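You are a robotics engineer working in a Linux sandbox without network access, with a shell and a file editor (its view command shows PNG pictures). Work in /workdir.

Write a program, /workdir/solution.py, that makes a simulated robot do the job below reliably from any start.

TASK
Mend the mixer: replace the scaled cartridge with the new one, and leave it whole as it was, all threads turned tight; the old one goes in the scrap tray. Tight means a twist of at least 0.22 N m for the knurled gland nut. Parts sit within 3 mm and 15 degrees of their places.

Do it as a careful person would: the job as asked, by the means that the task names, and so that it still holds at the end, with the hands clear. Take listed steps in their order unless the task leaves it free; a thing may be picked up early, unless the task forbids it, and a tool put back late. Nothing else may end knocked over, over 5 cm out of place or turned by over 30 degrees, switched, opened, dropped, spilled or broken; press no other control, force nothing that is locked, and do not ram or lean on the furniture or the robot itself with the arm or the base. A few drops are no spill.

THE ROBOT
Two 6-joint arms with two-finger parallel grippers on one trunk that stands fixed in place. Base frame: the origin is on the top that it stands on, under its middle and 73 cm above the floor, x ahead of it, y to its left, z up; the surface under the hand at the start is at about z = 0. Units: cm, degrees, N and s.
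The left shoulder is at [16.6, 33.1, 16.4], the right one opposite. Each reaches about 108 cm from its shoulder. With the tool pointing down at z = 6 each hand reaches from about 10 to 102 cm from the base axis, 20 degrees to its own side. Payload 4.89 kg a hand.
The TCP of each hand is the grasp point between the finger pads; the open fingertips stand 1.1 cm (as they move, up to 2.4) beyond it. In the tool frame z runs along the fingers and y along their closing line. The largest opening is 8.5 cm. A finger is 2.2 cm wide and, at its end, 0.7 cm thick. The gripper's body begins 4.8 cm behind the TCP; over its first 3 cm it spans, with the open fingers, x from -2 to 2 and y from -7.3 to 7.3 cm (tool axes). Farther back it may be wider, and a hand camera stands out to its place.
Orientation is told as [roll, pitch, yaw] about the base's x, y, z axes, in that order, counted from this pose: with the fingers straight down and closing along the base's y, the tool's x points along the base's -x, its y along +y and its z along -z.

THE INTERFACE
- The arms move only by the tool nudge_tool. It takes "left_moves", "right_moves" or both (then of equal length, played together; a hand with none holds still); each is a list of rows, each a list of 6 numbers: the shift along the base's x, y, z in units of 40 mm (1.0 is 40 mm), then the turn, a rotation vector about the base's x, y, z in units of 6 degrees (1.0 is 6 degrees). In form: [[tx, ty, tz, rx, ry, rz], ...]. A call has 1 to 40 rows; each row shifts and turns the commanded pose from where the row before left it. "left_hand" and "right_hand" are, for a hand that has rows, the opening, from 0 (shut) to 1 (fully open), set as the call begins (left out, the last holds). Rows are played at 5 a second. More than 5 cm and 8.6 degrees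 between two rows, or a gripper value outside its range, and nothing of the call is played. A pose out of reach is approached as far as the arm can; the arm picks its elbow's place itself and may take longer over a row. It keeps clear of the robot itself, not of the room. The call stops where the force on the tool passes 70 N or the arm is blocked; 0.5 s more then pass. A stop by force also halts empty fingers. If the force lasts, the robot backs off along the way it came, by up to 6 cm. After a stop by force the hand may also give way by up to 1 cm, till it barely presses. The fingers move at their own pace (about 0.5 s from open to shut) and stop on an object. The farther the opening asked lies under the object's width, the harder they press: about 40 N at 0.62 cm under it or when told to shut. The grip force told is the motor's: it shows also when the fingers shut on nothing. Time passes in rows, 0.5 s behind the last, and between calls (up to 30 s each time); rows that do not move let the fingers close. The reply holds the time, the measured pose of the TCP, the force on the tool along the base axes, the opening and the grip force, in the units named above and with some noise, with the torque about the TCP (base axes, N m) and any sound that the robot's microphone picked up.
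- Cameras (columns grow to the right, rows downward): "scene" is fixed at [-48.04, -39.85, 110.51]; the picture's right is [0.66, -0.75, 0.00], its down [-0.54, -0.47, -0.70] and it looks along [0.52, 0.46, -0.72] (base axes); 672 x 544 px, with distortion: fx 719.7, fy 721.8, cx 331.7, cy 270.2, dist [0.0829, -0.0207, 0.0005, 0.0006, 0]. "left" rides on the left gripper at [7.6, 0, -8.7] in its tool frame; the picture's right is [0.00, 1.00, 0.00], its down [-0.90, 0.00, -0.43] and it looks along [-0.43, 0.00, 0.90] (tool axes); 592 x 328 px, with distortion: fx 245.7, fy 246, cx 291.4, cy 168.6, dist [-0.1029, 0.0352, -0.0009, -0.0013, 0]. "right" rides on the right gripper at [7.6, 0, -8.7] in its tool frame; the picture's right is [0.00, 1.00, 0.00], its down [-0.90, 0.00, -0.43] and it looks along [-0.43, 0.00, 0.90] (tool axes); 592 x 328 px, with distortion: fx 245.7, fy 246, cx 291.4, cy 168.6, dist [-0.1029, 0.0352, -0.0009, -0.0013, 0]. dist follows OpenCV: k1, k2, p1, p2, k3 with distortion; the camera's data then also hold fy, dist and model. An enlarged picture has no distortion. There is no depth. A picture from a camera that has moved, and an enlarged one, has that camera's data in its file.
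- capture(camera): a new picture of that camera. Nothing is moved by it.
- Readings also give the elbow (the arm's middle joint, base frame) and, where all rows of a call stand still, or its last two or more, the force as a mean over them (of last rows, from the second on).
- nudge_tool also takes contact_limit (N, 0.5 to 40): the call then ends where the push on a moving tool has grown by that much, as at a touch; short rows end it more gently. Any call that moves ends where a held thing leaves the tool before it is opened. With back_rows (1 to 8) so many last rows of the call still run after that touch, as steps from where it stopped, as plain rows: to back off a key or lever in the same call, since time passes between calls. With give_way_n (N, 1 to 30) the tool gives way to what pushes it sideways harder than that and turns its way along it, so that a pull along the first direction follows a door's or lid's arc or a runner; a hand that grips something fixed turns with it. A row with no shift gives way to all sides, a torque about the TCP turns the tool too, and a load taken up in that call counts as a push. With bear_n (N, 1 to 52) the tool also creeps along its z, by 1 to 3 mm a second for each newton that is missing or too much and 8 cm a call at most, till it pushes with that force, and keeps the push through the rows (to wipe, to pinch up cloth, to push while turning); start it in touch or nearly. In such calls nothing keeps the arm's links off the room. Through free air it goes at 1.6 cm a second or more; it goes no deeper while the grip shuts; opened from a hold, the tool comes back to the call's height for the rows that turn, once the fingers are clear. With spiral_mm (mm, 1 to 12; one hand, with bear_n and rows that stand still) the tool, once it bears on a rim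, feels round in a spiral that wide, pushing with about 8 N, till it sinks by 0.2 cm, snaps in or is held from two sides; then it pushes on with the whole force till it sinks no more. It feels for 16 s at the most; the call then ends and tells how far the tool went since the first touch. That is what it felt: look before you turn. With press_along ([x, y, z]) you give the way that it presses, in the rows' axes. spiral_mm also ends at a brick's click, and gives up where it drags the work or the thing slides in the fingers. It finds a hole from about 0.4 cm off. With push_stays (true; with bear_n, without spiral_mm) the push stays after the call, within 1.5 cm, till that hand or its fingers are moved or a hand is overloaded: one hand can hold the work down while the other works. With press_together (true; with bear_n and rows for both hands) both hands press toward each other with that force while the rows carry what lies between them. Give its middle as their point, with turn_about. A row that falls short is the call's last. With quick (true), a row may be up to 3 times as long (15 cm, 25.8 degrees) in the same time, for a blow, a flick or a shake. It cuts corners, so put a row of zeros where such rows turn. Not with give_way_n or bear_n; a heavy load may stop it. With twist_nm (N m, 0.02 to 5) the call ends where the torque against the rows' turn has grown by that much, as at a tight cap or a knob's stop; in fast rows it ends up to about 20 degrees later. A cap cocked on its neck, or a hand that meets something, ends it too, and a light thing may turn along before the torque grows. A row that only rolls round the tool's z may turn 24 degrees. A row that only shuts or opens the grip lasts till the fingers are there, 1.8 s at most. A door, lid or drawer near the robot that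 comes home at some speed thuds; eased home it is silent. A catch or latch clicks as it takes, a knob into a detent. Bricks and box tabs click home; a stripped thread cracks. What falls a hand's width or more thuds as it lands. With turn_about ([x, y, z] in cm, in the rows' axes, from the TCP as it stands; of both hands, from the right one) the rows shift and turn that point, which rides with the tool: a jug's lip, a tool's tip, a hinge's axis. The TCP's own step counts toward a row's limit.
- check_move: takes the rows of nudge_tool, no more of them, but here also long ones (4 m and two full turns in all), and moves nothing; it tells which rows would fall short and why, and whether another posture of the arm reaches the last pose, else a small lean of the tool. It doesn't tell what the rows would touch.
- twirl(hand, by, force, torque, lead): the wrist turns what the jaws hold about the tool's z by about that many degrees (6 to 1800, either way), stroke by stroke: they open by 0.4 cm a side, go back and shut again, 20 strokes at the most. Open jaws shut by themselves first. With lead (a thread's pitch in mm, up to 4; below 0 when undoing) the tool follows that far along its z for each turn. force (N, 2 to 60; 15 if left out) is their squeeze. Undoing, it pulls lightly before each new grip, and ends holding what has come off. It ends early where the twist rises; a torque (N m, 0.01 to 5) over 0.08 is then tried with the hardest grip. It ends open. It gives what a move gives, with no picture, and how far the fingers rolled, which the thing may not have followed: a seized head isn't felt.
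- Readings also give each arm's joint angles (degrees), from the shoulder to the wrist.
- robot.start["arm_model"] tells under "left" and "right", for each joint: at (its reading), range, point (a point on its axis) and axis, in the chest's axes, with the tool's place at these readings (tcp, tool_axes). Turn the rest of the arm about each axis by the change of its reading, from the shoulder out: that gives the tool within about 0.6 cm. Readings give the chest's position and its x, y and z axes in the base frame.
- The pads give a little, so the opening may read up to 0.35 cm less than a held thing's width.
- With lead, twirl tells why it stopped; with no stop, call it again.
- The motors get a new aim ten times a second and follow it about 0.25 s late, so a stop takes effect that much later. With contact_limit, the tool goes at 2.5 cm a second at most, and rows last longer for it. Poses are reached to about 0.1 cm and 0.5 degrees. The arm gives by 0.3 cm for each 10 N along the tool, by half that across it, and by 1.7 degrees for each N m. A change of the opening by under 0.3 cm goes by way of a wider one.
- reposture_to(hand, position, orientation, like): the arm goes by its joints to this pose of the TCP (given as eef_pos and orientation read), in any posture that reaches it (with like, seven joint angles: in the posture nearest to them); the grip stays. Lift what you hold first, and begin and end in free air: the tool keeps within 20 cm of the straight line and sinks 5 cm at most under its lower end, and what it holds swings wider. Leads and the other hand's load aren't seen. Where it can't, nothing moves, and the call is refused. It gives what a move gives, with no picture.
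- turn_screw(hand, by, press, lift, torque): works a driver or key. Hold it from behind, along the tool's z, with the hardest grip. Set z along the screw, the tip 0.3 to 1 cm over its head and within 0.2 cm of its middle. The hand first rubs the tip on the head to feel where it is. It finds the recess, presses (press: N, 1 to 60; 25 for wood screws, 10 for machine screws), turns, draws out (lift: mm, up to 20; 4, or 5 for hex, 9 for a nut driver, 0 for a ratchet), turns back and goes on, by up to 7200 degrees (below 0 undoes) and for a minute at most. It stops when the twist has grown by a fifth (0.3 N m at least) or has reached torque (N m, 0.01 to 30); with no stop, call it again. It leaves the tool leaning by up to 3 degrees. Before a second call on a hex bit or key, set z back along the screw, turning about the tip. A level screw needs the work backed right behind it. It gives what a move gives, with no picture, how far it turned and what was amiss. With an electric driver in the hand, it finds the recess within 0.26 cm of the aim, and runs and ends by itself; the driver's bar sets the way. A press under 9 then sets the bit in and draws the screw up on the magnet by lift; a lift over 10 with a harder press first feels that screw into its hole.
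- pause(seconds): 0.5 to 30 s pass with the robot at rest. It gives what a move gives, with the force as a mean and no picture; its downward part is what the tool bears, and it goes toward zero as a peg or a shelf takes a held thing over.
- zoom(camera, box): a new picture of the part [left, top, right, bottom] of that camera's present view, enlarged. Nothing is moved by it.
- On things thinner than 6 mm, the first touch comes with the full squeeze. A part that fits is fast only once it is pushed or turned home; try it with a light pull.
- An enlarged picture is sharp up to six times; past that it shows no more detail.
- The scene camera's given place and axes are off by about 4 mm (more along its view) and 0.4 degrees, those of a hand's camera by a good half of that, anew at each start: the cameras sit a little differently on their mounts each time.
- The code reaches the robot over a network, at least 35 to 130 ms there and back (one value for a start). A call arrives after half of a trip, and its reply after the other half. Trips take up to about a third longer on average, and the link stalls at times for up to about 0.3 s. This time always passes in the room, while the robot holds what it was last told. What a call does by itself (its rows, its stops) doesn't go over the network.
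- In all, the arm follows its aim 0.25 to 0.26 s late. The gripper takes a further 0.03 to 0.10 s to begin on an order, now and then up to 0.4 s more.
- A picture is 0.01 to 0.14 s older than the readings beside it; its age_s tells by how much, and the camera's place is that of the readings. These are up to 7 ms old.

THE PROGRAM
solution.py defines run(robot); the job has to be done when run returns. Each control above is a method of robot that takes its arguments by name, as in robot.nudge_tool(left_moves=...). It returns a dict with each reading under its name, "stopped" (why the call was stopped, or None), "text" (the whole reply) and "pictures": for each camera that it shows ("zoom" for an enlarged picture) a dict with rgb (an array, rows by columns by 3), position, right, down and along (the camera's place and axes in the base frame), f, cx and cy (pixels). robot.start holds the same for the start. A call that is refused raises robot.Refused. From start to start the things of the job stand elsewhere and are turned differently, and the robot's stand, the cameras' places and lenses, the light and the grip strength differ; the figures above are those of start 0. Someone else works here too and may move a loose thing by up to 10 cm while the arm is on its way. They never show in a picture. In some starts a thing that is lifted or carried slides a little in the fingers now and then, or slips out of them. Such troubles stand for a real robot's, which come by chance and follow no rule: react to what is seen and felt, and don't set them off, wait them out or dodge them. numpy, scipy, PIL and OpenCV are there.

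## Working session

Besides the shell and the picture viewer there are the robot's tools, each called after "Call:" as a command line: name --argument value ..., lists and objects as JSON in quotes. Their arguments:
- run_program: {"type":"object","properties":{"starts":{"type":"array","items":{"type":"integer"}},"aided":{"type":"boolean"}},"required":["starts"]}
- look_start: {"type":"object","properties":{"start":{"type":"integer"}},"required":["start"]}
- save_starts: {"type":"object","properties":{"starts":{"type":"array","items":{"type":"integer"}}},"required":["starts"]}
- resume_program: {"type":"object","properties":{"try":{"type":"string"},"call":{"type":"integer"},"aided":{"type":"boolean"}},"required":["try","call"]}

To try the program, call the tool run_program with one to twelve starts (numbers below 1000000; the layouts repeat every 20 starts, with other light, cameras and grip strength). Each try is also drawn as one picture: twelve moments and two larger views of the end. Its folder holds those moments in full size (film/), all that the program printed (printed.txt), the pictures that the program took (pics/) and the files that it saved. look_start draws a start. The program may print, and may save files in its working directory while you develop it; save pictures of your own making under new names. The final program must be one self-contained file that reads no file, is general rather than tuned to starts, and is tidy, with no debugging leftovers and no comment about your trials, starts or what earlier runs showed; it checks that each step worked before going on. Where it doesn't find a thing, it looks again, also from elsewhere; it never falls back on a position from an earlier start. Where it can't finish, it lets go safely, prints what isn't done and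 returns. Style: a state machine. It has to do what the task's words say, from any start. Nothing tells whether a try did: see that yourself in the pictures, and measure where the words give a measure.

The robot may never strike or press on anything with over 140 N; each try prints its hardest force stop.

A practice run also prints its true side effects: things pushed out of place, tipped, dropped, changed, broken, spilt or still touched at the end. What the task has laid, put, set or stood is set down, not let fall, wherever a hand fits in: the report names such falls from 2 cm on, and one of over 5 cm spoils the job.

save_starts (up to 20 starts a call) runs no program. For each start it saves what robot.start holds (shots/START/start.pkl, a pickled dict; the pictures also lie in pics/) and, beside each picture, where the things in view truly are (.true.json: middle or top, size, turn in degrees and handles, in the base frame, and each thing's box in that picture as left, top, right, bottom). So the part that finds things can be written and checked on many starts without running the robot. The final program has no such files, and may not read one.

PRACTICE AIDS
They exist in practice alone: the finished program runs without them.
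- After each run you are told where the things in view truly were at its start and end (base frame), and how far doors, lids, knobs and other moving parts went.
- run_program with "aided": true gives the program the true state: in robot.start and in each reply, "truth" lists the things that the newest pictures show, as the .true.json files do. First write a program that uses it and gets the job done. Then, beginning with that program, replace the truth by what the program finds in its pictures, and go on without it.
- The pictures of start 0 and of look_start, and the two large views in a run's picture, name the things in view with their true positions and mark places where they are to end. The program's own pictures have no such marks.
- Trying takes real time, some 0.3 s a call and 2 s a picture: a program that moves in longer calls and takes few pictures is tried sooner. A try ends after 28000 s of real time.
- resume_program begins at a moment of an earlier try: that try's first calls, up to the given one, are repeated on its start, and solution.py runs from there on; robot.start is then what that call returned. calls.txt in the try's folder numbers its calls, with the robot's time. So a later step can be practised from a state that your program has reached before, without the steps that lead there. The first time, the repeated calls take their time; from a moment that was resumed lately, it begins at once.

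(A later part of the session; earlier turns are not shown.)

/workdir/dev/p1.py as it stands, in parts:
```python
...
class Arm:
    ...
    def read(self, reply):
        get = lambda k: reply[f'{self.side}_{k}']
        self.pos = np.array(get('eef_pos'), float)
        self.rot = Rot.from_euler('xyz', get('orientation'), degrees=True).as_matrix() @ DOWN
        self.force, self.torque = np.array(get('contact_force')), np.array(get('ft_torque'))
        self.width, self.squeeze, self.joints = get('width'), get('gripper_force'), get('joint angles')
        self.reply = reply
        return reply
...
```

View /workdir/pics/a.png

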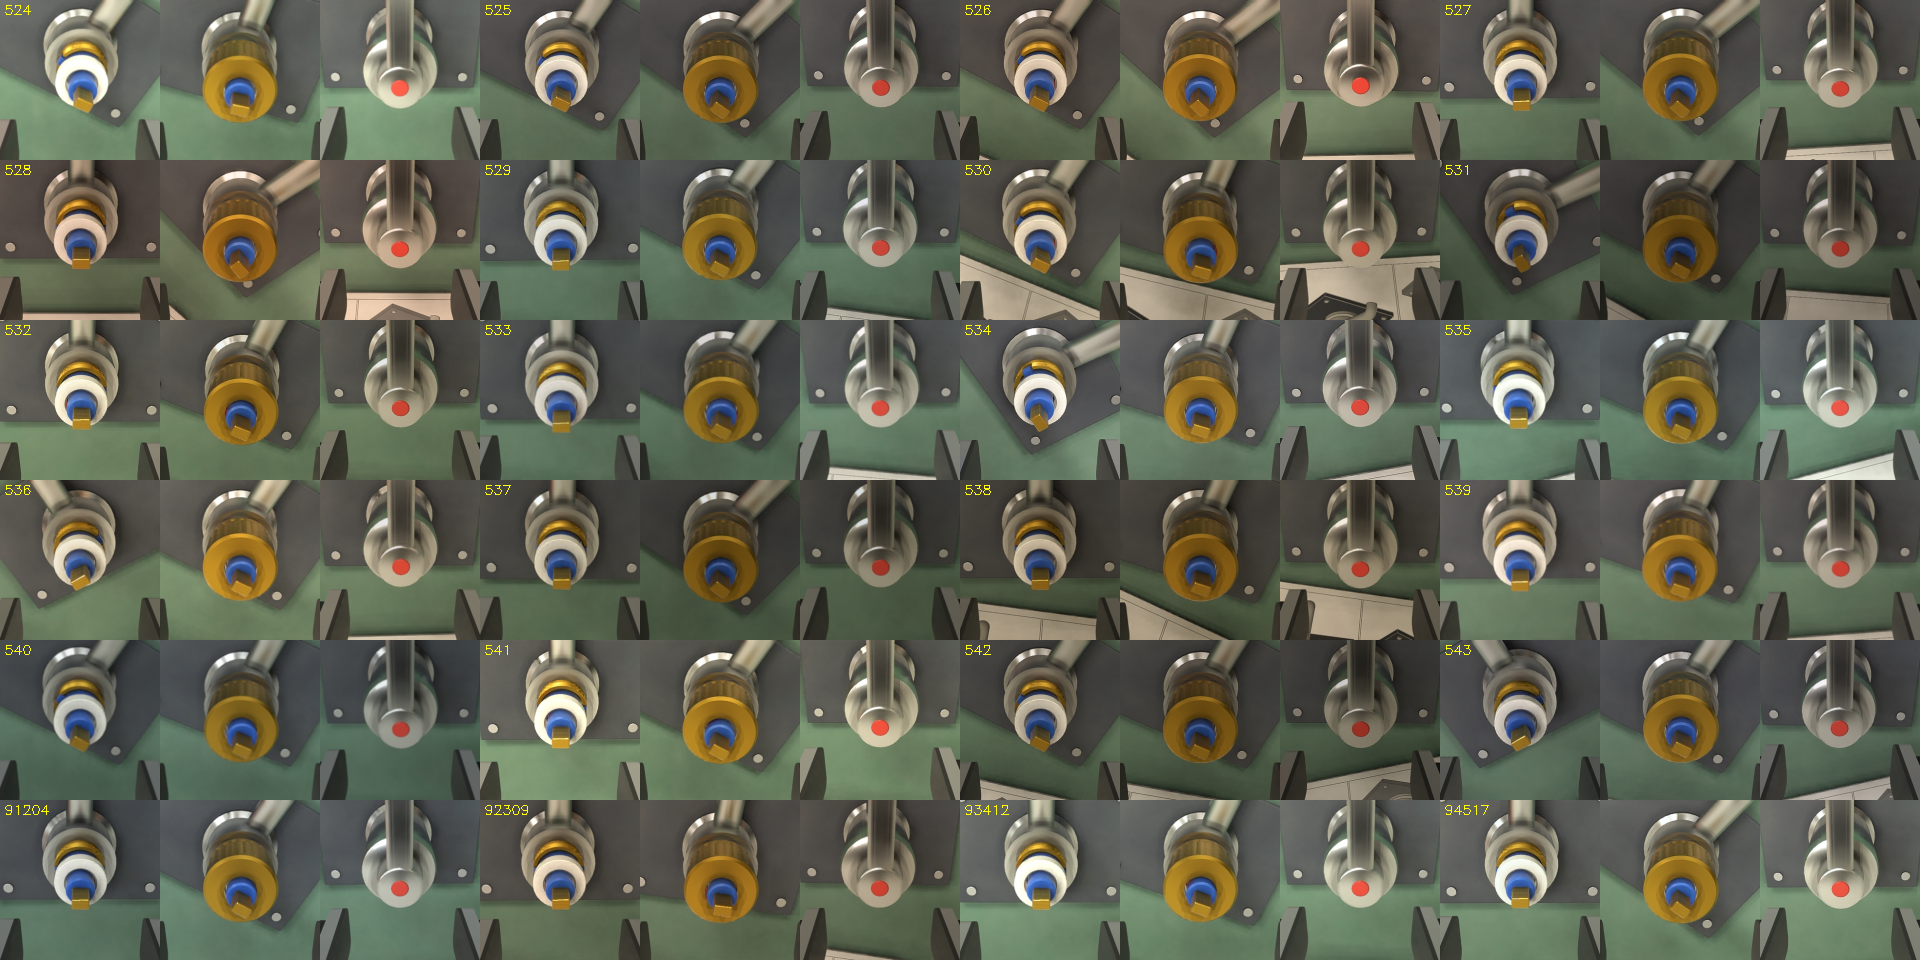

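```bash
cd /workdir; python3 - <<'EOF'
import ast,re,collections
s=open('solution.py').read(); t=ast.parse(s)
used=collections.Counter()
for n in ast.walk(t):
    if isinstance(n,ast.Name) and isinstance(n.ctx,ast.Load): used[n.id]+=1
    if isinstance(n,ast.Attribute) and isinstance(n.ctx,ast.Load): used[n.attr]+=1
defs=set()
for n in ast.walk(t):
    if isinstance(n,(ast.FunctionDef,ast.ClassDef)): defs.add(n.name)
    if isinstance(n,ast.alias): defs.add(n.asname or n.name)
    if isinstance(n,ast.Name) and isinstance(n.ctx,ast.Store): defs.add(n.id)
    if isinstance(n,ast.Attribute) and isinstance(n.ctx,ast.Store): defs.add(n.attr)
    if isinstance(n,ast.arg): defs.add(n.arg)
print(sorted(d for d in defs if not used[d] and not used[d.upper()]))
EOF
md5sum solution.py
```

```text
['_', '__init__']
4c13cac08564bdd4af5cb9a0f11be0de  solution.py
```

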